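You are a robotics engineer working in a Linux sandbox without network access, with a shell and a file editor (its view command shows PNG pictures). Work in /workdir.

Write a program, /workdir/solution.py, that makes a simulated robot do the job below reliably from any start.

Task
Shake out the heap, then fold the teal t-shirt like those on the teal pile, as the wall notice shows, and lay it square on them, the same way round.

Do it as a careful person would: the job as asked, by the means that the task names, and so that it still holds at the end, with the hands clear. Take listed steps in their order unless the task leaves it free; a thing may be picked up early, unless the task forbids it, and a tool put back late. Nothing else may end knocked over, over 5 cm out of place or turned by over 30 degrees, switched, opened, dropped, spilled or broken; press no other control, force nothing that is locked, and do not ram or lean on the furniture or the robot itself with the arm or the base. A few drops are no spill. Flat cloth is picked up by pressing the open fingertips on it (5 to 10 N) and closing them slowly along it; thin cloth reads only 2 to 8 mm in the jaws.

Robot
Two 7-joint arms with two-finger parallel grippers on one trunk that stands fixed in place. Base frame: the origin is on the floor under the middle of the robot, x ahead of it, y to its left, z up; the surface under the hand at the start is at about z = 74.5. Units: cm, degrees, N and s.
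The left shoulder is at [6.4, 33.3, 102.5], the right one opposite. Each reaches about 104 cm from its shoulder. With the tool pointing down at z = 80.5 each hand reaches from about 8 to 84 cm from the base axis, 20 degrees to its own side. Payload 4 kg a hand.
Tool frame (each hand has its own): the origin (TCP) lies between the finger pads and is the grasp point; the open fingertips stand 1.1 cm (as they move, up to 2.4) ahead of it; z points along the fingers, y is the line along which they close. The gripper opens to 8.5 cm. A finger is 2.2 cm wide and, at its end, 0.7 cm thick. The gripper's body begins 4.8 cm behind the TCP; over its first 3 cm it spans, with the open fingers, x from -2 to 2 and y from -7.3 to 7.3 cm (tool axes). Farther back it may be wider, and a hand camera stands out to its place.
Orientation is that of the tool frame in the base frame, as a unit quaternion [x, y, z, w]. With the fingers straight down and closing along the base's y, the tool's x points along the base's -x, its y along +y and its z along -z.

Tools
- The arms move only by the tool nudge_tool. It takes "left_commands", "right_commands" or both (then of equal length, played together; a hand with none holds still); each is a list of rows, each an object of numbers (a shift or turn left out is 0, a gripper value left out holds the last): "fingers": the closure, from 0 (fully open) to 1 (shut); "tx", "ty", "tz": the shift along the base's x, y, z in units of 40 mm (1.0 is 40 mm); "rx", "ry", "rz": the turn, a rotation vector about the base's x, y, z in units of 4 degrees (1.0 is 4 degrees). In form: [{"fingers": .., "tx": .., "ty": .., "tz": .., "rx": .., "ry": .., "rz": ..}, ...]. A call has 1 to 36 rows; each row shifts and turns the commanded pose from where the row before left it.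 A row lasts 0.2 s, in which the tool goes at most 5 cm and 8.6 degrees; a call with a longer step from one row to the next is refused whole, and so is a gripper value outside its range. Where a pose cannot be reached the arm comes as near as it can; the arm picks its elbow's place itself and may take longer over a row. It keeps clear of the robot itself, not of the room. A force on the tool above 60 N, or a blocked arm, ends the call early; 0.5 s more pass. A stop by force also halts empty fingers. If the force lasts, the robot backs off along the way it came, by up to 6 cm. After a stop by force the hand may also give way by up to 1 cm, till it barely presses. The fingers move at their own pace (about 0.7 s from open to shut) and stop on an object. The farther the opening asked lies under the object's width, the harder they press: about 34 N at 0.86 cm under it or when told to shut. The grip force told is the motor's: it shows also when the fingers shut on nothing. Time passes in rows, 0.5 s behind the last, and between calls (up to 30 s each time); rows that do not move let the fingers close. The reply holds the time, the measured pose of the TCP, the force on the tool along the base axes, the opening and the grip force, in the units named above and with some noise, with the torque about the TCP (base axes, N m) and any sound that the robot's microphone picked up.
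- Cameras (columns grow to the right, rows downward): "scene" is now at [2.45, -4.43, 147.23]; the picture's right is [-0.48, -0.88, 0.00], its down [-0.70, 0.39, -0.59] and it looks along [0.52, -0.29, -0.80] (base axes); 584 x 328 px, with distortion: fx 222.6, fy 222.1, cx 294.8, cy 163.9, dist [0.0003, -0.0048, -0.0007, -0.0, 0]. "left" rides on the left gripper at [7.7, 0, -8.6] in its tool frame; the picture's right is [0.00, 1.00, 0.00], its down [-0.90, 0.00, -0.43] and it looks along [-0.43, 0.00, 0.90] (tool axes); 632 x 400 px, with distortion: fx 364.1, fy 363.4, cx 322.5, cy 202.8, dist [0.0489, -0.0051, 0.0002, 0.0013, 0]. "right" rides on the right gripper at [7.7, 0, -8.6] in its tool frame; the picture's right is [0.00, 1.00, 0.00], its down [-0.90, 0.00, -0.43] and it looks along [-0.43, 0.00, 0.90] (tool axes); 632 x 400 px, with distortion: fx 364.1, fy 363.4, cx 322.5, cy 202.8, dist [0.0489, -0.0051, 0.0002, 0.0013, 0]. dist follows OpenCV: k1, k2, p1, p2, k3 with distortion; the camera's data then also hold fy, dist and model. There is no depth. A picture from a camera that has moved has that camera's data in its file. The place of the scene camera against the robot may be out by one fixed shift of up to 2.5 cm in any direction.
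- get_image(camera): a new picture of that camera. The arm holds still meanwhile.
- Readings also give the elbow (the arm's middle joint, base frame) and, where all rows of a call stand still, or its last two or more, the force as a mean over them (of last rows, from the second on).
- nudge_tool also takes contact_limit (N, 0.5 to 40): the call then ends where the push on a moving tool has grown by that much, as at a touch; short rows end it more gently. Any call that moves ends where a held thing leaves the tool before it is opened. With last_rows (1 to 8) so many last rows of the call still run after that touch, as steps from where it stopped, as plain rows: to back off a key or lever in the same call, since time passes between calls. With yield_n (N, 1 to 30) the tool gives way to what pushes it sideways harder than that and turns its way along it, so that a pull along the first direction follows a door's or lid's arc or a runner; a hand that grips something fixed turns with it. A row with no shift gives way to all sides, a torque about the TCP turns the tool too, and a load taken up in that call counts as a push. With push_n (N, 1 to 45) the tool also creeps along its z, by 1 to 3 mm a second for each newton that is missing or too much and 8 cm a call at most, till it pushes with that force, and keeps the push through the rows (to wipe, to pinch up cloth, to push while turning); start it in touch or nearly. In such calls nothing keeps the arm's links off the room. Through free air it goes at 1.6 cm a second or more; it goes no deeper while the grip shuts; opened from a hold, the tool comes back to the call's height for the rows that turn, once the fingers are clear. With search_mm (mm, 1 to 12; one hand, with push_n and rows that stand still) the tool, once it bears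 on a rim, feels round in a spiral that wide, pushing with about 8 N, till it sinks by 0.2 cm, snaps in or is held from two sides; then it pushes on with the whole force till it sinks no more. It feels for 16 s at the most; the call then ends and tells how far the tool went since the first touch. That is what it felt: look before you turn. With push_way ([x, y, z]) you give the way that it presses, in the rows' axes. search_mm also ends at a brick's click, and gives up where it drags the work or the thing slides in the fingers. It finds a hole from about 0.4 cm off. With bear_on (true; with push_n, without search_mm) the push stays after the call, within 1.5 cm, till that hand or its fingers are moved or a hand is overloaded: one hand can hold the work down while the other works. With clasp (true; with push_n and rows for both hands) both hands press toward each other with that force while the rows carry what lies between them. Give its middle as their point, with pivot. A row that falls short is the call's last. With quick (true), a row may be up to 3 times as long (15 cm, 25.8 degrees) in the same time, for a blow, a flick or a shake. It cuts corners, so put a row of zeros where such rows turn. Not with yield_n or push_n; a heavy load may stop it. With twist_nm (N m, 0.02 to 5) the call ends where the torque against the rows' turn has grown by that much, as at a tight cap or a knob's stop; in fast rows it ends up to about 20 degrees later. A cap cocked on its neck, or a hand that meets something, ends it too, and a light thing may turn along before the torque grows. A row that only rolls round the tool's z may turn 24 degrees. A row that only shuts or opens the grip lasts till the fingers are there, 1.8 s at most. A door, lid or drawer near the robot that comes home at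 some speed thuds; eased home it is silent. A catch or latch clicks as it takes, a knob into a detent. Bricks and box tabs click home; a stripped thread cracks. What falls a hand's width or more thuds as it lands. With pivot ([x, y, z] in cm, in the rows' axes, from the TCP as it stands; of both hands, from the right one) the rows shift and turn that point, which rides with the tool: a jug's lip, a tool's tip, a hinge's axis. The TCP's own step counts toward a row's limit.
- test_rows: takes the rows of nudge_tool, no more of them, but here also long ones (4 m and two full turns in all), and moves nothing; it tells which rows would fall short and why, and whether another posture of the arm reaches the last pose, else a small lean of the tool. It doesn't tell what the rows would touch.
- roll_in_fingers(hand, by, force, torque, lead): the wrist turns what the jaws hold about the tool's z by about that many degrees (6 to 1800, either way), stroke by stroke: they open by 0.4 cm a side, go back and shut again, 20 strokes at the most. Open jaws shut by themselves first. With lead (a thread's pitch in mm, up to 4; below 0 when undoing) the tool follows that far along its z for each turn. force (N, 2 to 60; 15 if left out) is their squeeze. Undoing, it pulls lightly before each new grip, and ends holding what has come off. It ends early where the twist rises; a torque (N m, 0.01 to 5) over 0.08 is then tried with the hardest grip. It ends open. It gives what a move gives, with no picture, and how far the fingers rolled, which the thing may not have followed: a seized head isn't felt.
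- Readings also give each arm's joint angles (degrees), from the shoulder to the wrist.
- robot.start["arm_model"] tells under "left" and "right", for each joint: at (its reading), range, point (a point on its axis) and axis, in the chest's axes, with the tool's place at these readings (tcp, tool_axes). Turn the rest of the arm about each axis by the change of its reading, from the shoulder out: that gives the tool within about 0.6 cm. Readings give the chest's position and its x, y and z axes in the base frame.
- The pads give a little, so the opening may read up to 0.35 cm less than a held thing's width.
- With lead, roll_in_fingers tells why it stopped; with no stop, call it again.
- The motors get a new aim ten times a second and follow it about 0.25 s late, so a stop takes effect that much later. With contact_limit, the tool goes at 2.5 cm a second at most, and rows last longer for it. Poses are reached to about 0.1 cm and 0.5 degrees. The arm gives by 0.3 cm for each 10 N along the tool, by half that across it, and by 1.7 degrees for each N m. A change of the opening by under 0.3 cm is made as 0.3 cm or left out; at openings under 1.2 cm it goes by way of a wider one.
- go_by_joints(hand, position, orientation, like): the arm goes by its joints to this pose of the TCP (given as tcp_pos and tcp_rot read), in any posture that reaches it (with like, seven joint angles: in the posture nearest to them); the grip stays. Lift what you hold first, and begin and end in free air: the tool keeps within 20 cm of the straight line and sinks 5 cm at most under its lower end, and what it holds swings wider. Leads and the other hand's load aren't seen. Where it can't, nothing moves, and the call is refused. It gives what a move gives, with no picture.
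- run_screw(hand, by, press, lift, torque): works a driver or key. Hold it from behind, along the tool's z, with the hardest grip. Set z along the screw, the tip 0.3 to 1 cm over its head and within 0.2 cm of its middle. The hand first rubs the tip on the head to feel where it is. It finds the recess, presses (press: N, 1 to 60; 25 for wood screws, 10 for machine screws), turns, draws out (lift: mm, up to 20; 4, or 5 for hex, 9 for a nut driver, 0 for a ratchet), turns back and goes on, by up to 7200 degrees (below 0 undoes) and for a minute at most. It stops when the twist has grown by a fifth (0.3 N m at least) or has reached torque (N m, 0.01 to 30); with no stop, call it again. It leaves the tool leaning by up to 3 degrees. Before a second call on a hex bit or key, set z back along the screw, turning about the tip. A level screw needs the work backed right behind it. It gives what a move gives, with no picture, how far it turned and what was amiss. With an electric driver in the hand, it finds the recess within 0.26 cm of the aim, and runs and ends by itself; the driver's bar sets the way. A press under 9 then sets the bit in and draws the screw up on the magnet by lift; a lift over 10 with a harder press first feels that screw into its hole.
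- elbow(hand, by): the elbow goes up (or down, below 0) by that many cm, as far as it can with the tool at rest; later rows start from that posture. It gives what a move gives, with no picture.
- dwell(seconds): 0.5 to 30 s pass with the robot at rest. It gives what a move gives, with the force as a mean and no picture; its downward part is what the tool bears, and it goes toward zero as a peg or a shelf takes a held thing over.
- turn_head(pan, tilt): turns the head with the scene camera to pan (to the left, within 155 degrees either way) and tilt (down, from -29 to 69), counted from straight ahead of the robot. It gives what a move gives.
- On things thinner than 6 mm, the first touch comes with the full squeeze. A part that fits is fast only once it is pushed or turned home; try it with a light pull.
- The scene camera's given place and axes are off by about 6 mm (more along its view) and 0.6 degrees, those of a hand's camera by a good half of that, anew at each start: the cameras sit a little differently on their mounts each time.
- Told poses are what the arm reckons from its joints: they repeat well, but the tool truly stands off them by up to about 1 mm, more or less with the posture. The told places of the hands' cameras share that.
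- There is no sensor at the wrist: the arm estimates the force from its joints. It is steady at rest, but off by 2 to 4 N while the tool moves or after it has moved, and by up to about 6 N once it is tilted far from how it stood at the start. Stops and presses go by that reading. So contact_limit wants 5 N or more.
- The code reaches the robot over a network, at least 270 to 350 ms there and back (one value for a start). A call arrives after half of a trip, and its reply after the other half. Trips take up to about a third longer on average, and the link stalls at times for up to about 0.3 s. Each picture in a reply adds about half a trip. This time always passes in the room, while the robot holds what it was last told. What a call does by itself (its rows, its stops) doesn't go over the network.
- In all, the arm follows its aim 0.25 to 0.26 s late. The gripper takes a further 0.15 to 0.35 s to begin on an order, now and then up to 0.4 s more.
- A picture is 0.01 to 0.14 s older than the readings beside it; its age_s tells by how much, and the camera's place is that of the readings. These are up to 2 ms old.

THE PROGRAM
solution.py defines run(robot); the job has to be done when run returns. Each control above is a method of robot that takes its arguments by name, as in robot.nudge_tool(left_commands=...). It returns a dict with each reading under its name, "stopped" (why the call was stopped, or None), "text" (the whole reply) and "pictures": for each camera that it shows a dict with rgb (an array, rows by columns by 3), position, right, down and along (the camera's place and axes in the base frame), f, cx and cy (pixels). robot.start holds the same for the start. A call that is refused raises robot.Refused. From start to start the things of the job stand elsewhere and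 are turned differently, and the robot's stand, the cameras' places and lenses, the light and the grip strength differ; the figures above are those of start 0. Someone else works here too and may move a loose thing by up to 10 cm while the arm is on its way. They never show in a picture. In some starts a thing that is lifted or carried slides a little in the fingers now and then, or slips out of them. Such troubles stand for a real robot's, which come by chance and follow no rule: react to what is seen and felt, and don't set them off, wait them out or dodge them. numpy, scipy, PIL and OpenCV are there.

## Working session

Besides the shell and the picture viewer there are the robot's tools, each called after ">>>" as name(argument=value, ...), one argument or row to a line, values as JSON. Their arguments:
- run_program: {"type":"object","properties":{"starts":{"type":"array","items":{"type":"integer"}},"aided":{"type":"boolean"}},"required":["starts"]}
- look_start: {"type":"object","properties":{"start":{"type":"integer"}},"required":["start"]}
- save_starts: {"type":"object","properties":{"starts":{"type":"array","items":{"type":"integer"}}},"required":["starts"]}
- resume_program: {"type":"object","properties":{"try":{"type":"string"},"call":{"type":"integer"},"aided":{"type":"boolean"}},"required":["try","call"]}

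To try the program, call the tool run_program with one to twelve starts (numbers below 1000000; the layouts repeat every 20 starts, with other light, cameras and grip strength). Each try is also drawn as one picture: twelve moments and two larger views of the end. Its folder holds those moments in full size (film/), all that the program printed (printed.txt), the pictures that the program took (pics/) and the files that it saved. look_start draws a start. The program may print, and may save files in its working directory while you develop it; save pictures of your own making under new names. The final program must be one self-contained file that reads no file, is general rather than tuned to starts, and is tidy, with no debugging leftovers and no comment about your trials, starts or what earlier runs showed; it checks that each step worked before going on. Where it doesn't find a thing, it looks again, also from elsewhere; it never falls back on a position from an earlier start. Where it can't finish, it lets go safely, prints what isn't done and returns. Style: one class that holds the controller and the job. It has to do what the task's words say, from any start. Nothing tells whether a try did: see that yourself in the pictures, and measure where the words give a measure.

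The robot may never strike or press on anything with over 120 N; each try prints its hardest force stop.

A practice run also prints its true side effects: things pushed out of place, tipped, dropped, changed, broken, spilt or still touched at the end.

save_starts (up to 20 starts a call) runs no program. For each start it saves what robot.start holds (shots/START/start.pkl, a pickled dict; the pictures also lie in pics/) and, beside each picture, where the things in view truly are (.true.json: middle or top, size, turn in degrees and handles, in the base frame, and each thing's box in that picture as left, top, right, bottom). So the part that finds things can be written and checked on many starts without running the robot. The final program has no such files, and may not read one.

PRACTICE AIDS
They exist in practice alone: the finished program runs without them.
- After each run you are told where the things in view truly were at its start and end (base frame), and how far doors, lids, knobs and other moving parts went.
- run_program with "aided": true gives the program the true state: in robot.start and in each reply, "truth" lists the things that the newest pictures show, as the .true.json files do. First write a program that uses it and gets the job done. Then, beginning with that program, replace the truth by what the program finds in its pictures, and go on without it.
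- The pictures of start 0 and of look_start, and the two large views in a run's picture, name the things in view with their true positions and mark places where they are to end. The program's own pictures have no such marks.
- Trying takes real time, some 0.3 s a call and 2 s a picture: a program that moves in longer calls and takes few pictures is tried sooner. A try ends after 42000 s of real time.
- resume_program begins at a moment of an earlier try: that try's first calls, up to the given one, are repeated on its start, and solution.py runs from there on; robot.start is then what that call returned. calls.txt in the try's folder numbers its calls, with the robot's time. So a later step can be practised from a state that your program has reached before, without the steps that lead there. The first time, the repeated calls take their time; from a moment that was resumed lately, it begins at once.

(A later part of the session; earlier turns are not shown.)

```bash
cd /workdir/runs; for k in 44 48 42; do echo "=========== $k"; awk '/== fetch_pile/{p=1} p' 029_start$k/log.txt | cut -c1-220; done
```

```text
=========== 44
== fetch_pile
#58[179.5|6667] look<find_package(17) L[-28.   37.8  15.7] F[1 0 0] g1.87 q34,32,-14,90,9,45,-1 R[-22.4  66.4  50.5] F[ 0  1 -1] g8.53 q10,29,-7,30,23,105,-52
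#59 pic right shirt [[-19.4, 82.3, 2.2], [-31.9, 76.9, 1.3], [-29.4, 79.9, 0.9], [-28.7, 75.1, 1.3]] neck [-21.4  88.5   0.2] open 0.3 top 4.1
   box find_package [-21.8  72.2   7. ] [29.19, 37.02]
#60[185.3|6682] look<find_pile(18) R[62.3 70.  51. ] F[ 0  1 -1] g8.53 q-85,29,32,31,-31,100,54
#61 pic right
#62[189.2] joints right like[-102.   28.  -18.   31.   18.  100.   54.] q[-102.   30.  -20.   30.    4.   97.   43.] None
   fit find_pile [ 62.4  75.9 -14.5] 0.87
#63[193.4|6704] push_pile<move_pile(16) R[82.8 74.3  4.5] F[ 2 -1 -1] g8.53 q-88,72,10,29,11,67,-62
#64[196.9|6712] push_pile<move_pile(1) R[82.9 74.1 -0.4] F[ 1  0 -1] g8.53
#65[202.2|6739] push_pile<move_pile(22) R[34.7 82.4 -0.8] F[ 0  0 -1] g8.53 q-64,53,-5,79,6,48,-67
#66[205.8|6751] look<find_pile(14) R[17.1 69.1 51. ] F[ 0  1 -2] g8.53 q-67,1,-24,67,0,90,-2
#67 pic right
   fit find_pile [16.4 75.1 11.9] 0.8
#68[209.8|6766] push_pile<move_pile(13) R[35.3 77.2  3.7] F[ 1  0 -1] g8.53 q-68,44,-7,89,7,47,-65
#69[212.5|6774] push_pile<move_pile(1) R[35.3 77.2 -0.8] F[ 1  0 -1] g8.53
#70[215.0|6785] push_pile<move_pile(8) R[28.9 76.1 -0.9] F[ 0 -1  0] g8.53
#71[218.7|6799] look<find_pile(14) R[10.  68.4 51. ] F[ 0  1 -1] g8.53 q-52,1,-23,67,5,90,-15
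#72 pic right
   fit find_pile [ 9.4 74.1 11.8] 0.82
== turn_over
#73[222.3|6811] look<turn_over(7) R[-21.7  66.3  51.1] F[ 1  0 -2] g8.53
#74 pic right
   grips [('l', [-31.8, 55.0], [5.0, 23.0, 144.0]), ('r', [-34.8, 83.2], [12.0, 33.0, 102.0])]
#75[226.5|6860] pinch<turn_over(14) L[-32.2  55.4   1. ] F[ 0 -1  4] g5.49 q36,59,-3,66,-10,32,-40 R[-35.   84.1   1.2] F[0 1 3] g5.56 q9,80,-23,28,62,74,-63
#76[227.5|6912] bear<pinch(1) L[-32.3  55.3   0.9] F[ 1 -5  9] g5.56 R[-35.2  84.1   1. ] F[-3  2  6] g5.59
#77[231.2|7158] pinch<turn_over(8) L[-31.9  55.7   1.8] F[ 0 -1  0] g0.75 R[-34.6  84.1   1.7] F[ 0  1 -2] g0.31
#78 pic left shirt [[-19.9, 82.0, 2.0], [-32.2, 76.1, 1.3], [-29.6, 79.5, 0.9], [-28.9, 74.6, 1.3]] neck [-21.6  88.3   0.2] open 0.29 top 4.1
#79 pic right
== check_stack
#80[237.7|7662] look<check_stack(21) L[24.4 61.4  6.2] F[0 0 1] g2.24 q72,78,-12,30,-3,26,-26 R[20.6 89.9  6.2] F[ 1  2 -3] g2.16 q-107,104,-95,79,49,52,-9
#81[242.9|7800] look<check_stack(20) L[-28.   38.   15.9] F[0 0 1] g2.24 q36,31,-11,90,7,44,1 R[ 9.4 68.  50.9] F[ 0  0 -2] g8.53 q-93,21,-103,66,37,99,-40
#82 pic right shirt [[2.7, 78.6, 4.5], [7.5, 72.7, 4.3], [4.5, 76.9, 4.0], [10.4, 74.5, 5.1]] neck [ 2.1 86.8  4.1] open 0.28 top 9.2
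#83[247.8] joints right like[-45.   0. -18.  66.  18.  99. -40.] q[-60.   1. -32.  67.   5.  90. -17.] None
#84[249.4|7822] attempt(4) R[19.5 68.1 38.9] F[-1  0 -2] g8.53
#85 pic right shirt [[2.7, 78.6, 4.5], [7.5, 72.7, 4.3], [4.5, 76.9, 4.0], [10.4, 74.5, 5.1]] neck [ 2.1 86.8  4.1] open 0.28 top 9.2 pile [11.2 73.7 15. ] [11.5 73.8 13. ]
#86[252.5|7832] attempt(5) R[-0.5 68.1 39. ] F[ 0  0 -1] g8.53
#87 pic right
== comb
#88[257.6|7906] attempt(19) R[ 9.6 70.4  5.3] F[ 0 -1  2] g6.03 q-48,33,-13,112,-4,31,-115
#89[263.0|8218] attempt(19) R[ 7.5 79.8  5.1] F[ 0 -1  0] g6.01 q-52,47,-22,84,8,52,-93
== combed
#90[267.7|8346] look<attempt(19) R[ 9.5 68.1 51. ] F[ 0  2 -2] g8.53 q-75,2,-50,66,7,91,-17
#91 pic right shirt [[14.8, 75.2, 4.7], [17.3, 69.4, 4.4], [15.5, 74.2, 4.0], [22.0, 70.4, 4.8]] neck [17.3 80.9  4.1] open 0.23 top 9.3
#92[270.3] joints right like[-45.   0. -18.  66.  18.  91. -17.] q[-61.   2. -34.  66.   5.  91. -16.] None
#93[271.9|8359] attempt(4) R[19.4 68.  39. ] F[ 0  0 -2] g8.53
#94 pic right shirt [[14.8, 75.2, 4.7], [17.3, 69.4, 4.4], [15.5, 74.2, 4.0], [22.0, 70.4, 4.8]] neck [17.3 80.9  4.1] open 0.23 top 9.3 pile [11.2 73.7 15. ] [11.5 73.8 13. ]
#95[274.2|8367] attempt(5) R[-0.7 68.1 39. ] F[ 0  1 -2] g8.53
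#96 pic right
== return_pile
#97[276.3|8373] look<find_pile(4) R[ 9.6 68.  51. ] F[ 1  1 -2] g8.53
#98 pic right shirt [[14.8, 75.2, 4.7], [17.3, 69.4, 4.4], [15.5, 74.2, 4.0], [22.0, 70.4, 4.8]] neck [17.3 80.9  4.1] open 0.23 top 9.3
   fit find_pile [12.5 69.6 17.3] 0.52
#99[280.4|8386] push_pile<move_pile(12) R[-5.3 67.9  4.5] F[ 1  1 -1] g8.53 q13,52,12,84,23,66,-135
#100[283.0|8393] push_pile<move_pile(1) R[-5.3 67.8  0.1] F[1 0 0] g8.53
#101[287.0|8546] push_pile<move_pile(15) R[19.7 75.   0.1] F[1 1 1] g8.53 q-12,53,19,97,26,46,-127
#102[291.1|8568] look<find_pile(14) R[37.5 66.7 51. ] F[0 0 0] g8.53 q-63,2,10,66,-3,90,27
#103 pic right shirt [[40.5, 78.3, 4.7], [41.6, 71.9, 4.4], [40.9, 77.1, 4.0], [46.4, 72.0, 4.8]] neck [43.8 83.3  4.1] open 0.23 top 9.3
#104[293.7] joints right like[-89.   2. -18.  66.  18.  90.  27.] q[-79.   2.  -8.  66.  -2.  90.  26.] None
   fit find_pile [36.1 72.5  4.9] 0.53
#105[297.9|8586] push_pile<move_pile(14) R[18.6 71.8  4.6] F[ 0 -1  0] g8.53 q-8,45,20,103,27,48,-127
#106[300.5|8593] push_pile<move_pile(1) R[18.6 71.8  0. ] F[0 0 1] g8.53
#107[304.7|8736] push_pile<move_pile(16) R[45.7 81.1  0.1] F[0 0 2] g8.53 q-43,60,20,75,22,52,-110
#108[309.0|8755] look<find_pile(17) R[62.4 69.8 51. ] F[0 2 0] g8.53 q-100,30,-13,29,0,98,45
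#109 pic right shirt [[66.7, 80.1, 4.7], [65.9, 73.7, 4.4], [66.8, 78.8, 4.0], [70.4, 72.3, 4.8]] neck [71.6 83.7  4.1] open 0.23 top 9.3
   fit find_pile [ 59.9  75.4 -12.5] 0.53
#110[313.7|8769] push_pile<move_pile(16) R[42.4 77.5  4.5] F[0 0 1] g8.53 q-28,56,40,86,4,48,-97
#111[316.3|8776] push_pile<move_pile(1) R[42.4 77.5  0.1] F[-1 -1  0] g8.53
#112[318.6|8820] push_pile<move_pile(7) R[45.1 78.6  0.1] F[1 0 1] g8.53
#113[322.8|8840] look<find_pile(17) R[62.3 69.9 51. ] F[ 2  2 -2] g8.53 q-92,29,10,29,-16,99,50
#114 pic right shirt [[68.9, 80.0, 4.7], [67.9, 73.7, 4.4], [69.0, 78.8, 4.0], [72.5, 72.1, 4.8]] neck [73.9 83.7  4.1] open 0.23 top 9.3
#115[325.7] joints right like[-102.   29.  -18.   29.   18.   99.   50.] q[-102.   30.  -21.   29.    5.   98.   43.] None
   fit find_pile [ 62.   75.7 -14.7] 0.54
=========== 48
== fetch_pile
#55[166.8|6559] look<find_package(18) L[-28.1  37.9  15.8] F[1 0 1] g1.92 q39,31,-7,90,3,44,4 R[-22.4  66.4  50.4] F[-1  2 -2] g8.48 q11,29,-3,31,21,104,-51
#56 pic right shirt [[-21.5, 81.6, 1.0], [-32.1, 77.6, 1.4], [-31.6, 78.1, 1.1], [-29.8, 75.7, 2.0]] neck [-25.9  89.8   0.2] open 0.29 top 3.9
   box find_package [-22.1  72.    9. ] [27.46, 37.06]
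#57[172.2|6573] look<find_pile(19) R[65.1 71.2 51. ] F[1 0 0] g8.52 q-87,31,33,29,-34,97,55
#58 pic right
#59[176.2] joints right like[-103.   30.  -18.   29.   18.   97.   55.] q[-104.   33.  -26.   27.    8.   95.   43.] None
   fit find_pile [65.1 77.3 -0.5] 0.87
#60[179.9|6594] push_pile<move_pile(14) R[85.3 77.4  4.4] F[1 0 0] g8.48 q-90,73,4,29,18,59,-52
#61[182.6|6600] push_pile<move_pile(1) R[85.3 77.3 -0.4] F[1 0 0] g8.48
#62[188.2|6625] push_pile<move_pile(23) R[34.  80.7 -0.8] F[0 0 1] g8.48 q-66,52,-10,83,10,47,-69
#63[191.7|6636] look<find_pile(14) R[15.7 70.2 51.1] F[ 2  1 -1] g8.48 q-68,3,-30,65,2,90,-6
#64 pic right
   fit find_pile [16.5 75.5 13.8] 0.8
#65[195.7|6646] push_pile<move_pile(13) R[35.6 76.8  3.6] F[0 2 1] g8.48 q-70,44,-11,90,10,47,-65
#66[198.2|6653] push_pile<move_pile(1) R[35.7 76.8 -0.8] F[1 0 1] g8.48
#67[200.9|6664] push_pile<move_pile(9) R[27.9 76.2 -0.8] F[ 0  1 -1] g8.48
#68[204.4|6674] look<find_pile(14) R[ 8.8 69.2 51. ] F[0 2 0] g8.48 q-55,3,-30,65,7,91,-18
#69 pic right
   fit find_pile [ 9.4 74.9 13.7] 0.8
== turn_over
#70[207.9|6684] look<turn_over(7) R[-21.9  66.1  51.1] F[0 1 1] g8.48
#71 pic right
   grips [('l', [-31.0, 54.0], [5.0, 24.0, 146.0]), ('r', [-34.9, 82.6], [12.0, 31.0, 104.0])]
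#72[212.1|6724] pinch<turn_over(14) L[-31.4  54.4   1. ] F[ 2 -2  6] g5.56 q40,58,3,70,-18,31,-37 R[-35.1  83.6   1.2] F[0 2 5] g5.56 q9,80,-25,26,63,76,-61
#73[215.9|6971] pinch<turn_over(8) L[-31.2  54.6   2.4] F[1 0 0] g0.68 R[-34.9  83.6   2.5] F[ 0 -1  0] g0.40
#74 pic left shirt [[-21.6, 81.3, 1.0], [-32.2, 77.5, 1.7], [-31.7, 78.1, 1.4], [-29.9, 75.4, 2.0]] neck [-26.   89.7   0.2] open 0.28 top 4.6
#75 pic right
== check_stack
#76[222.0|7465] look<check_stack(20) L[24.6 62.2  6.2] F[ 0 -2  3] g2.16 q72,78,-8,30,-11,22,-22 R[19.4 90.9  6.1] F[-1  3  3] g2.16 q-103,103,-95,73,46,56,-6
#77[226.8|7571] look<check_stack(20) L[-28.1  37.9  15.9] F[2 0 1] g2.16 q41,31,-4,90,1,44,5 R[ 9.5 68.9 51. ] F[1 2 0] g8.48 q-92,21,-101,66,37,98,-40
#78 pic right shirt [[4.5, 79.9, 5.8], [9.4, 79.0, 6.2], [10.9, 80.5, 4.7], [9.9, 76.4, 6.4]] neck [ 5.4 90.7  4.1] open 0.27 top 8.9
#79[231.6] joints right like[-45.   1. -18.  66.  18.  98. -40.] q[-58.   2. -31.  66.   6.  91. -16.] None
#80[233.2|7591] attempt(4) R[19.4 68.9 39. ] F[ 1  0 -1] g8.48
#81 pic right shirt [[4.5, 79.9, 5.8], [9.4, 79.0, 6.2], [10.9, 80.5, 4.7], [9.9, 76.4, 6.4]] neck [ 5.4 90.7  4.1] open 0.27 top 8.9 pile [ 8.9 75.  15. ] [ 9.2 75.1 14. ]
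#82[235.5|7599] attempt(5) R[-0.6 69.  39. ] F[1 2 0] g8.48
#83 pic right
== comb
#84[240.3|7663] attempt(18) R[ 9.8 71.2  5.2] F[1 2 3] g6.00 q-48,34,-11,110,-5,33,-111
#85[244.9|7926] attempt(18) R[ 7.3 80.6  5.1] F[0 0 0] g6.00 q-50,48,-21,82,7,53,-90
== combed
#86[250.4|8115] look<attempt(20) R[ 9.6 68.9 50.9] F[-1  0  1] g8.48 q-68,3,-42,65,7,91,-17
#87 pic right shirt [[6.2, 79.6, 5.4], [22.0, 74.6, 5.0], [23.8, 75.2, 3.4], [24.7, 70.6, 6.4]] neck [23.2 82.2  1.2] open 0.24 top 10.6
#88[253.6] joints right like[-45.   1. -18.  65.  18.  91. -17.] q[-57.   3. -29.  65.   6.  91. -16.] None
#89[255.2|8129] attempt(4) R[19.4 68.9 39. ] F[ 1  0 -1] g8.48
#90 pic right shirt [[6.2, 79.6, 5.4], [22.0, 74.6, 5.0], [23.8, 75.2, 3.4], [24.7, 70.6, 6.4]] neck [23.2 82.2  1.2] open 0.24 top 10.6 pile [ 8.9 75.  15. ] [ 9.2 75.1 14. ]
#91[258.2|8138] attempt(5) R[-0.5 69.  39. ] F[1 0 1] g8.48
#92 pic right
== return_pile
#93[260.4|8145] look<find_pile(4) R[ 9.4 68.9 51.1] F[0 2 1] g8.48
#94 pic right shirt [[6.2, 79.6, 5.4], [22.0, 74.6, 5.0], [23.8, 75.2, 3.4], [24.7, 70.6, 6.4]] neck [23.2 82.2  1.2] open 0.24 top 10.6
   fit find_pile [11.5 71.4 18.8] 0.58
#95[265.1|8159] push_pile<move_pile(12) R[-6.4 69.4  4.5] F[-1 -2  0] g8.48 q16,54,20,81,16,66,-127
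#96[267.8|8166] push_pile<move_pile(1) R[-6.3 69.5  0.1] F[ 2  0 -1] g8.48
#97[271.6|8325] push_pile<move_pile(15) R[20.5 75.8  0.1] F[ 1 -1 -1] g8.48 q-8,53,26,99,21,40,-119
#98[275.7|8346] look<find_pile(14) R[38.3 68.3 51. ] F[ 0  1 -1] g8.48 q-93,6,-25,62,1,91,24
#99 pic right shirt [[35.1, 84.1, 5.4], [49.9, 76.9, 5.3], [51.7, 77.3, 3.3], [52.1, 72.5, 6.4]] neck [50.2 83.6  1.6] open 0.24 top 10.3
   fit find_pile [38.1 75.3  8.4] 0.56
#100[280.0|8359] push_pile<move_pile(13) R[20.5 74.3  4.5] F[ 0 -1  1] g8.48 q-2,49,34,102,14,42,-110
#101[282.6|8366] push_pile<move_pile(1) R[20.5 74.3  0.1] F[ 0  1 -1] g8.48
#102[286.5|8534] push_pile<move_pile(15) R[47.7 79.1  0.1] F[-1  0  2] g8.48 q-37,57,32,91,16,31,-95
#103[290.3|8581] look<find_pile(15) R[65.1 71.3 51. ] F[-2  1  1] g8.48 q-107,33,-33,28,13,94,42
#104 pic right shirt [[62.6, 87.0, 5.4], [76.2, 77.8, 5.4], [78.3, 77.9, 3.3], [78.1, 73.0, 6.4]] neck [77.4 84.1  1.6] open 0.23 top 10.2
   fit find_pile [63.7 77.6  1.4] 0.57
=========== 42
== fetch_pile
#58[176.1|6454] look<find_package(18) L[-28.   37.9  15.7] F[0 0 2] g1.86 q34,32,-14,90,9,45,-1 R[-22.4  66.5  50.4] F[-1  0  0] g8.51 q7,30,-17,29,31,106,-53
#59 pic right shirt [[-21.8, 83.2, 0.7], [-33.4, 77.8, 1.7], [-31.9, 78.8, 0.9], [-27.4, 73.6, 1.2]] neck [-23.4  88.2   0.2] open 0.3 top 4.5
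   box find_package [-21.7  72.3   7.5] [29.33, 36.33]
#60[182.2|6468] look<find_pile(19) R[65.8 71.  51. ] F[-1  0  1] g8.51 q-92,31,20,28,-25,96,53
#61 pic right
#62[185.9] joints right like[-104.   31.  -18.   28.   18.   96.   53.] q[-106.   33.  -28.   26.   10.   95.   43.] None
   fit find_pile [65.6 76.9  8.6] 0.87
#63[189.4|6487] push_pile<move_pile(13) R[86.  78.2  4.5] F[-1  0  2] g8.51 q-92,73,0,28,17,58,-41
#64[192.1|6493] push_pile<move_pile(1) R[85.7 78.  -0.5] F[-1 -1  1] g8.51
#65[197.5|6517] push_pile<move_pile(22) R[36.1 77.7 -0.8] F[ 0 -1  0] g8.51 q-70,49,-10,89,10,43,-67
#66[201.2|6528] look<find_pile(14) R[17.1 69.6 51. ] F[-2  0  0] g8.51 q-71,1,-29,67,0,90,-3
#67 pic right
   fit find_pile [17.3 74.9 11.4] 0.77
#68[205.3|6541] push_pile<move_pile(13) R[36.4 76.3  3.7] F[-1  0  0] g8.51 q-71,44,-11,89,10,48,-67
#69[208.2|6548] push_pile<move_pile(1) R[36.2 76.2 -0.7] F[ 0 -1  1] g8.51
#70[210.8|6560] push_pile<move_pile(9) R[29.2 76.1 -0.9] F[-1 -1  0] g8.51
#71[214.5|6569] look<find_pile(14) R[10.2 68.8 51. ] F[-1  0 -1] g8.51 q-59,2,-30,66,5,91,-15
#72 pic right
   fit find_pile [10.3 74.6 11.5] 0.77
== turn_over
#73[218.1|6580] look<turn_over(7) R[-21.5  66.3  51.1] F[-1  0  0] g8.51
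#74 pic right
   grips [('l', [-31.8, 55.0], [5.0, 24.0, 144.0]), ('r', [-35.4, 83.4], [12.0, 34.0, 103.0])]
#75[222.3|6613] pinch<turn_over(14) L[-32.3  55.4   1. ] F[ 1 -2  6] g5.47 q37,59,-3,66,-9,33,-40 R[-35.7  84.3   1.3] F[-3 -1  5] g5.55 q9,81,-25,26,65,74,-64
#76[226.0|6840] pinch<turn_over(8) L[-32.   55.7   2.5] F[2 0 3] g0.76 R[-35.3  84.5   2.4] F[-2  0 -1] g0.30
#77 pic left shirt [[-21.8, 82.9, 0.7], [-33.2, 77.0, 2.8], [-32.0, 79.0, 0.9], [-27.7, 73.4, 1.2]] neck [-23.3  88.    0.2] open 0.29 top 5.1
#78 pic right
== check_stack
#79[232.6|7358] look<check_stack(21) L[25.4 62.   6.2] F[-1  0  5] g2.24 q72,79,-13,31,-4,20,-25 R[22.  90.7  6.1] F[ 0 -2 -1] g2.20 q-108,105,-95,78,48,51,-6
#80[237.7|7486] look<check_stack(21) L[-27.9  38.   16. ] F[ 1 -1  1] g2.24 q36,31,-11,90,7,44,0 R[10.3 68.6 51. ] F[ 0  1 -1] g8.47 q-94,21,-102,66,37,99,-39
#81 pic right shirt [[2.6, 79.0, 4.1], [11.2, 75.0, 4.5], [9.5, 77.6, 4.0], [13.5, 73.6, 7.1]] neck [ 5.4 87.2  4.1] open 0.29 top 9.1
#82[242.7] joints right like[-47.   1. -18.  66.  18.  99. -39.] q[-63.   2. -35.  66.   6.  91. -16.] None
#83[244.4|7507] attempt(4) R[20.3 68.6 39. ] F[-1 -1  0] g8.51
#84 pic right shirt [[2.6, 79.0, 4.1], [11.2, 75.0, 4.5], [9.5, 77.6, 4.0], [13.5, 73.6, 7.1]] neck [ 5.4 87.2  4.1] open 0.29 top 9.1 pile [10.5 74.3 13. ] [10.6 74.4 12. ]
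#85[246.8|7515] attempt(5) R[ 0.3 68.6 39. ] F[-2 -1  1] g8.47
#86 pic right
== comb
#87[251.8|7579] attempt(18) R[10.4 70.9  5.2] F[0 1 4] g6.04 q-54,34,-18,111,2,31,-119
#88[256.2|7851] attempt(18) R[ 8.5 80.3  5.1] F[-1 -1 -1] g6.00 q-55,49,-28,83,14,53,-96
== combed
#89[260.9|8018] look<attempt(19) R[10.3 68.5 51. ] F[ 0 -1  0] g8.47 q-82,3,-55,66,7,90,-16
#90 pic right shirt [[11.9, 79.2, 4.1], [19.9, 72.8, 4.7], [19.7, 75.8, 4.0], [24.5, 69.4, 5.6]] neck [23.5 80.8  3.7] open 0.22 top 9.6
#91[264.0] joints right like[-47.   1. -18.  66.  18.  90. -16.] q[-63.   2. -34.  66.   6.  91. -16.] None
#92[265.8|8033] attempt(4) R[20.4 68.6 39. ] F[-1  0  0] g8.47
#93 pic right shirt [[11.9, 79.2, 4.1], [19.9, 72.8, 4.7], [19.7, 75.8, 4.0], [24.5, 69.4, 5.6]] neck [23.5 80.8  3.7] open 0.22 top 9.6 pile [10.5 74.3 13. ] [10.6 74.4 12. ]
#94[268.1|8041] attempt(5) R[ 0.1 68.7 39. ] F[-1 -1  0] g8.47
#95 pic right
== return_pile
#96[270.4|8049] look<find_pile(4) R[10.4 68.6 51. ] F[ 0 -1  0] g8.47
#97 pic right shirt [[11.9, 79.2, 4.1], [19.9, 72.8, 4.7], [19.7, 75.8, 4.0], [24.5, 69.4, 5.6]] neck [23.5 80.8  3.7] open 0.22 top 9.6
   fit find_pile [12.2 71.  14.7] 0.5
#98[272.1|8055] look<find_pile(1) R[12.1 65.  50.9] F[-1 -1  1] g8.47
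#99 pic right
   fit find_pile [12.4 70.4 15. ] 0.49
#100[273.7|8060] look<find_pile(1) R[12.4 64.4 51. ] F[-1 -1  0] g8.47
#101 pic right
   fit find_pile [12.4 70.3 14.8] 0.49
#102[275.4|8066] look<find_pile(1) R[12.5 64.3 51. ] F[-1 -1  0] g8.47
#103 pic right
   fit find_pile [12.4 70.3 14.9] 0.49
== lay_aside
== let_go
#104[278.6|8076] let_go<attempt(7) L[-28.  38.  16.] F[0 1 2] g4.52 R[12.4 64.3 51.3] F[-1  0  0] g8.47
== return_pile
#105[280.6|8081] look<find_pile(2) R[10.4 68.5 51. ] F[ 0 -1  0] g8.47
#106 pic right
   fit find_pile [12.2 71.1 15.2] 0.5
#107[285.6|8096] push_pile<move_pile(13) R[-5.5 69.1  4.7] F[0 0 2] g8.47 q7,52,4,81,27,70,-138
#108[288.3|8104] push_pile<move_pile(1) R[-5.4 69.1  0. ] F[0 0 1] g8.47
#109[292.1|8252] push_pile<move_pile(15) R[21.3 73.8  0.2] F[-1  0  1] g8.47 q-15,50,14,104,38,41,-133
#110[297.1|8277] look<find_pile(14) R[38.8 68.1 50.9] F[-1  0  0] g8.47 q-93,6,-24,62,1,90,25
#111 pic right shirt [[39.1, 83.1, 4.1], [46.7, 76.2, 4.7], [46.7, 79.2, 4.0], [51.1, 72.4, 5.6]] neck [51.1 83.8  3.7] open 0.22 top 9.6
   fit find_pile [38.  73.8 10.7] 0.49
#112[298.7|8284] look<find_pile(1) R[38.  67.8 50.9] F[-1  0  0] g8.47
#113 pic right
   fit find_pile [38.  73.8 10.7] 0.5
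#114[300.3|8289] look<find_pile(1) R[37.9 67.8 51. ] F[-1  0  0] g8.47
#115 pic right
   fit find_pile [38.  73.8 10.6] 0.5
#116[304.9|8302] push_pile<move_pile(13) R[20.6 71.8  4.6] F[0 0 0] g8.47 q-4,45,27,108,25,40,-120
#117[307.6|8310] push_pile<move_pile(1) R[20.6 71.7  0.1] F[-1 -1  1] g8.47
#118[311.4|8460] push_pile<move_pile(15) R[48.2 75.5  0.1] F[0 0 1] g8.47 q-39,52,30,104,34,18,-103
#119[315.6|8485] look<find_pile(14) R[65.6 70.9 51. ] F[-1  0 -1] g8.47 q-110,35,-46,28,23,95,40
#120 pic right shirt [[65.7, 87.2, 4.1], [73.1, 80.0, 4.7], [73.2, 83.1, 4.0], [77.4, 76.2, 5.6]] neck [77.6 87.5  3.6] open 0.22 top 9.6
#121[318.8] joints right like[-104.   31.  -18.   28.   18.   95.   40.] q[-106.   33.  -29.   28.   10.   94.   44.] None
   fit find_pile [63.7 77.5 10.9] 0.48
#122[320.0|8498] look<find_pile(1) R[63.7 71.6 51. ] F[-2 -1  1] g8.47
#123 pic right
   fit find_pile [63.7 77.6 10.8] 0.52
```

View /workdir/runs/029_start44/film.png

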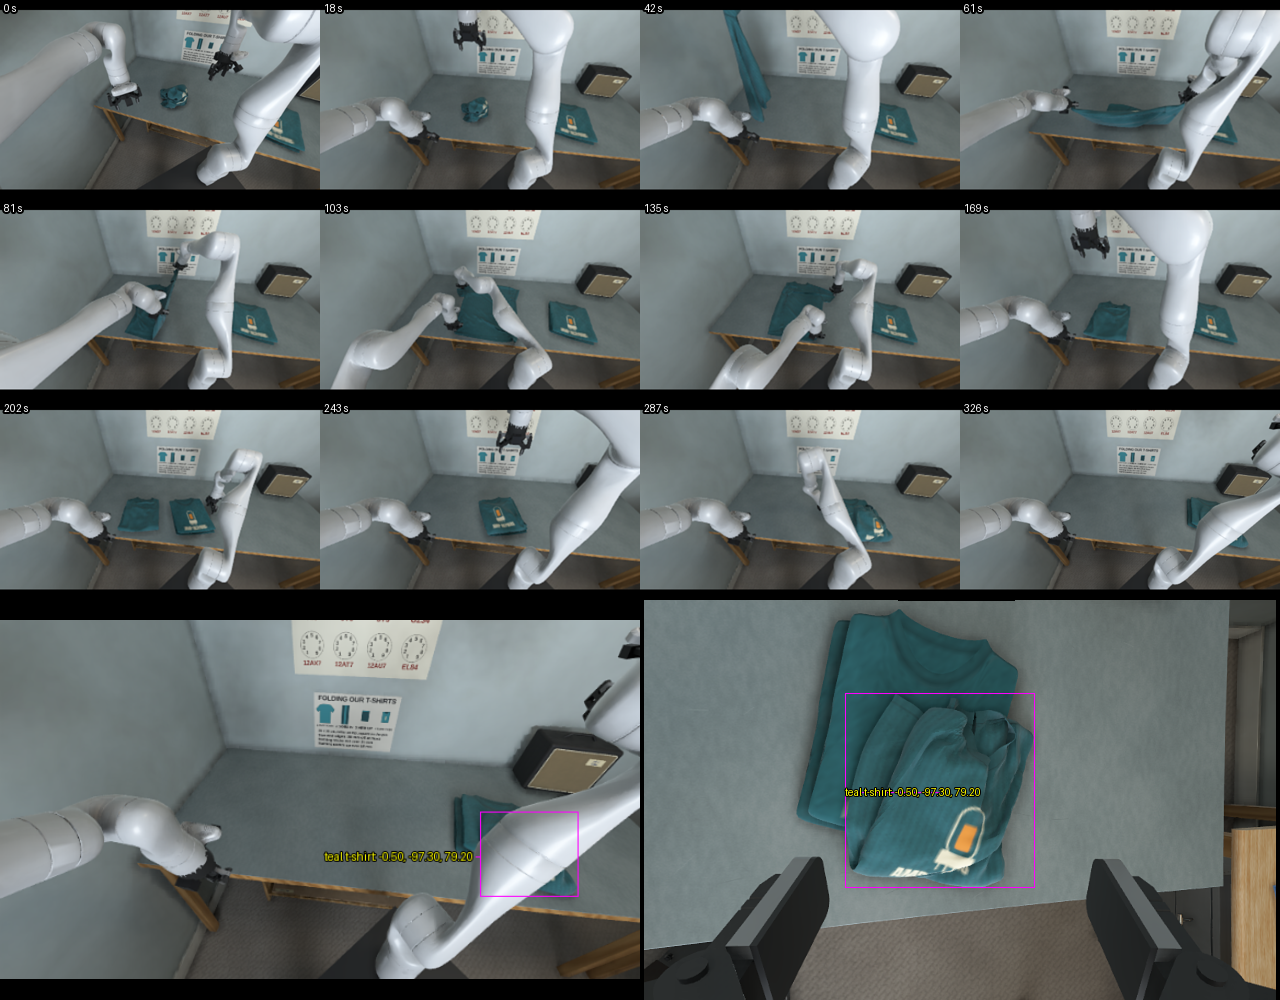

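```bash
cd /workdir; cat runs/029_start44/calls.txt | tail -5; ls shots | head -30; cat shots/4/pics/*scene*.true.json | head -80
```

```text
111 316.3 s nudge_tool
112 318.6 s nudge_tool
113 322.8 s nudge_tool
114 323.1 s get_image
115 325.7 s go_by_joints
0
1
10
11
12
13
14
15
16
17
18
19
2
3
4
5
6
7
8
9
{"time_s": 0.0, "things": [{"name": "teal t-shirt", "centre": [58.8, -46.5, 78.9], "corners": [[49.0, -47.3, 80.6], [60.2, -57.9, 74.8], [73.7, -40.8, 75.2], [56.2, -33.7, 75.5]], "top_z": 88.9, "own_corners": [[66.0, -52.5, 74.9], [56.7, -47.0, 74.7], [73.4, -43.2, 75.7], [59.5, -55.5, 74.6]], "lies_open": 0.12, "neck": [53.3, -36.5, 75.0], "box": [272, 137, 328, 188]}]}
```

```bash
cd /workdir/dev; SC=1.3 C=4 python3 hm.py 029_start40 029_start43 029_start46 029_start49; cat st.py
```

```text
"""st.py: groups of pictures per step.  groups(run) -> list of (step, attempt, [file numbers], lines)"""
from v2 import *
import re
def groups(run):
    fs=sorted(f for f in glob.glob(f'/workdir/runs/{run}/pics/*.png') if not os.path.basename(f).startswith('000'))
    out=[];k=0;step=None;att=0;cur=None
    for l in open(f'/workdir/runs/{run}/log.txt'):
        if l.startswith('== '):
            step=l.split()[1]; cur=None
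            if step=='hang_and_shake': att+=1
        elif re.match(r'#\d+ pic',l):
            if k>=len(fs): break
            n=os.path.basename(fs[k])[:-4];k+=1
            if cur is None: cur=types.SimpleNamespace(step=step,att=att,pics=[],fits=[],lines=[],grips=[],run=run); out.append(cur)
            cur.pics.append(n); cur.lines.append(l)
        elif l.startswith('   fit') or l.startswith('   box'):
            if out: out[-1].fits.append(l.strip())
        elif l.startswith('   grips'):
            if out: out[-1].grips+= [g[1] for g in eval(l[9:])]
            cur=None
        elif 'pinch' in l or 'push' in l: cur=None
    return out
def view(g,h=.4): return x.merged([x.top_view(pic(g.run,n),8.5,h) for n in g.pics if 'scene' not in n])
def frames(g): return [np.array(re.search(r'\[([^\]]*)\]',f).group(1).split(),float) for f in g.fits]
```

View /workdir/dev/o.png

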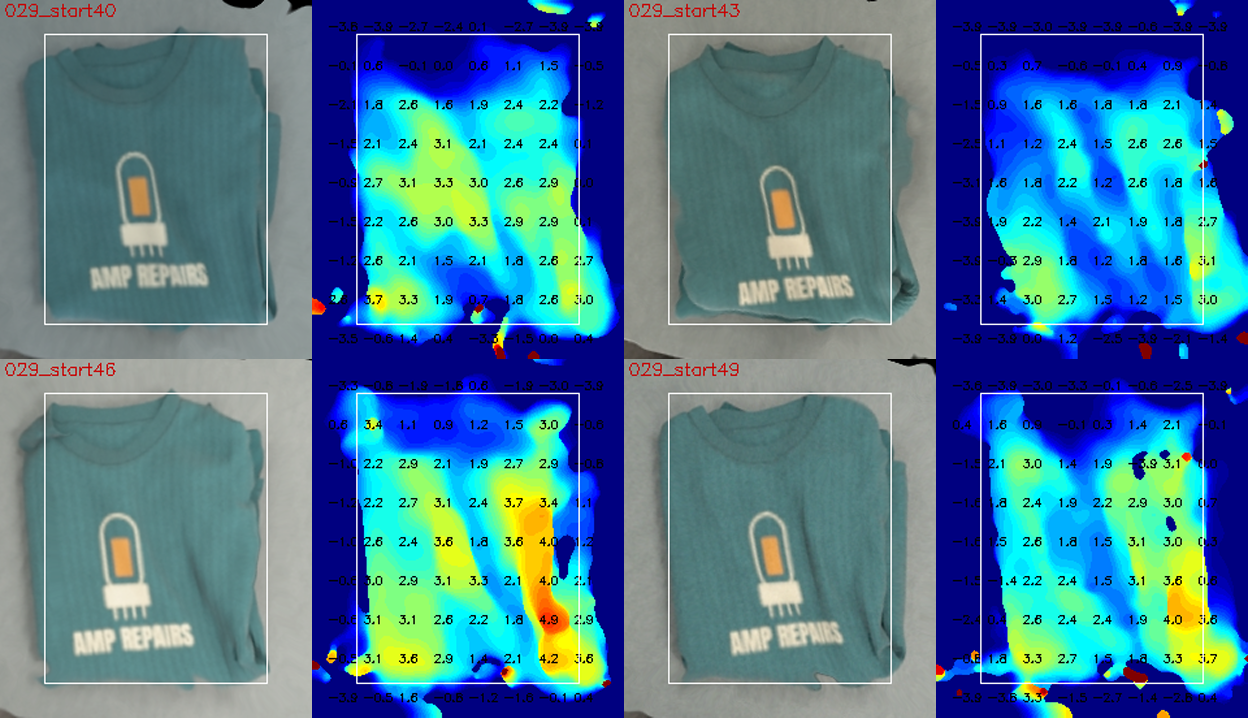

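```bash
cd /workdir; ls *.png dev/*.png 2>/dev/null | head -30; ls runs; ls runs/001_start0/pics runs/002_start0/pics 2>/dev/null | head -40; for k in 40 41 42 43 44 45 46 47 48 49 51; do echo -n "$k: "; awk '/^== /{s=$2} / top [0-9]/{for(i=1;i<=NF;i++) if($i=="top" && s!=ls){printf "%s=%s ", substr(s,1,9), $(i+1); ls=s}} END{print ""}' runs/029_start$k/log.txt; done
```

```text
dev/a.png
dev/a123.png
dev/a456.png
dev/b.png
dev/b123.png
dev/b456.png
dev/o.png
dev/o1.png
dev/o2.png
dev/o3.png
dev/o_hm.png
dev/ox1.png
dev/ox2.png
dev/r.png
dev/s.png
002_start1
003_start0
004_start0
005_start0
005_start1
005_start10
005_start11
005_start2
005_start3
005_start4
005_start5
005_start6
005_start7
005_start8
005_start9
006_start0
007_start0
008_start0
009_start0
010_start0
011_start0
012_start0
013_start0
014_start0
015_start0
016_start0
017_start0
018_start0
019_start0
020_start0
021_start0
022_start0
023_start0
023_start1
023_start2
023_start3
023_start4
023_start7
024_start0
025_start0
025_start1
025_start2
025_start3
026_start0
026_start1
026_start2
026_start3
027_start10
027_start11
027_start12
027_start13
027_start14
027_start15
027_start4
027_start5
027_start6
027_start7
027_start8
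027_start9
028_start16
028_start17
028_start18
028_start19
028_start20
028_start21
028_start22
028_start23
028_start26
028_start28
028_start32
028_start33
029_start40
029_start41
029_start42
029_start43
029_start44
029_start45
029_start46
029_start47
029_start48
029_start49
029_start50
029_start51
40: return_pi=14.4 spread_by=14.3 lay_by_a_=6.8 find_side=3.6 find_stri=4.1 hem_up=24.3 slide_pac=4.2 fetch_pil=4.3 turn_over=5.5 check_sta=7.6 combed=9.1 return_pi=9.1 
41: return_pi=14.4 spread_by=14.2 lay_by_a_=7.1 find_side=4.9 find_stri=3.1 hem_up=24.3 slide_pac=4.6 fetch_pil=4.4 turn_over=4.5 check_sta=9.2 combed=9.2 return_pi=9.2 
42: return_pi=14.4 spread_by=14.0 lay_by_a_=7.0 find_side=4.5 find_stri=3.4 hem_up=25.2 slide_pac=4.6 fetch_pil=4.5 turn_over=5.1 check_sta=9.1 combed=9.6 return_pi=9.6 
43: return_pi=14.4 spread_by=14.1 lay_by_a_=6.7 find_side=3.3 find_stri=3.3 hem_up=24.3 slide_pac=5.1 fetch_pil=5.2 turn_over=5.6 check_sta=8.3 combed=10.4 return_pi=10.4 
44: return_pi=14.4 spread_by=14.2 lay_by_a_=5.6 find_side=5.1 find_stri=3.2 hem_up=24.7 slide_pac=4.4 fetch_pil=4.1 turn_over=4.1 check_sta=9.2 combed=9.3 return_pi=9.3 
45: return_pi=14.4 spread_by=14.5 lay_by_a_=7.3 find_side=4.4 find_stri=3.3 hem_up=24.6 slide_pac=4.2 fetch_pil=4.3 turn_over=5.3 check_sta=9.1 combed=8.7 return_pi=8.7 
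46: return_pi=14.4 spread_by=14.4 lay_by_a_=6.6 find_side=4.9 find_stri=3.7 hem_up=24.5 slide_pac=4.8 fetch_pil=4.7 turn_over=4.8 check_sta=9.0 combed=9.2 return_pi=9.2 
47: return_pi=14.4 spread_by=14.2 lay_by_a_=7.6 find_side=5.1 find_stri=3.9 hem_up=24.3 slide_pac=5.7 fetch_pil=5.7 turn_over=5.7 check_sta=9.0 combed=9.5 return_pi=9.5 
48: return_pi=14.4 spread_by=14.3 lay_by_a_=7.2 find_side=4.9 find_stri=4.6 hem_up=24.6 slide_pac=4.5 fetch_pil=3.9 turn_over=4.6 check_sta=8.9 combed=10.6 return_pi=10.6 
49: return_pi=14.4 spread_by=14.2 lay_by_a_=6.4 find_side=3.0 find_stri=3.9 hem_up=24.3 slide_pac=4.4 fetch_pil=4.4 turn_over=5.0 check_sta=8.4 combed=9.3 return_pi=9.3 
51: return_pi=14.4 spread_by=14.7 lay_by_a_=8.1 find_side=3.6 find_stri=3.4 hem_up=24.5 slide_pac=5.2 fetch_pil=5.2 turn_over=5.1 check_sta=9.2 combed=9.3 return_pi=9.3 
```

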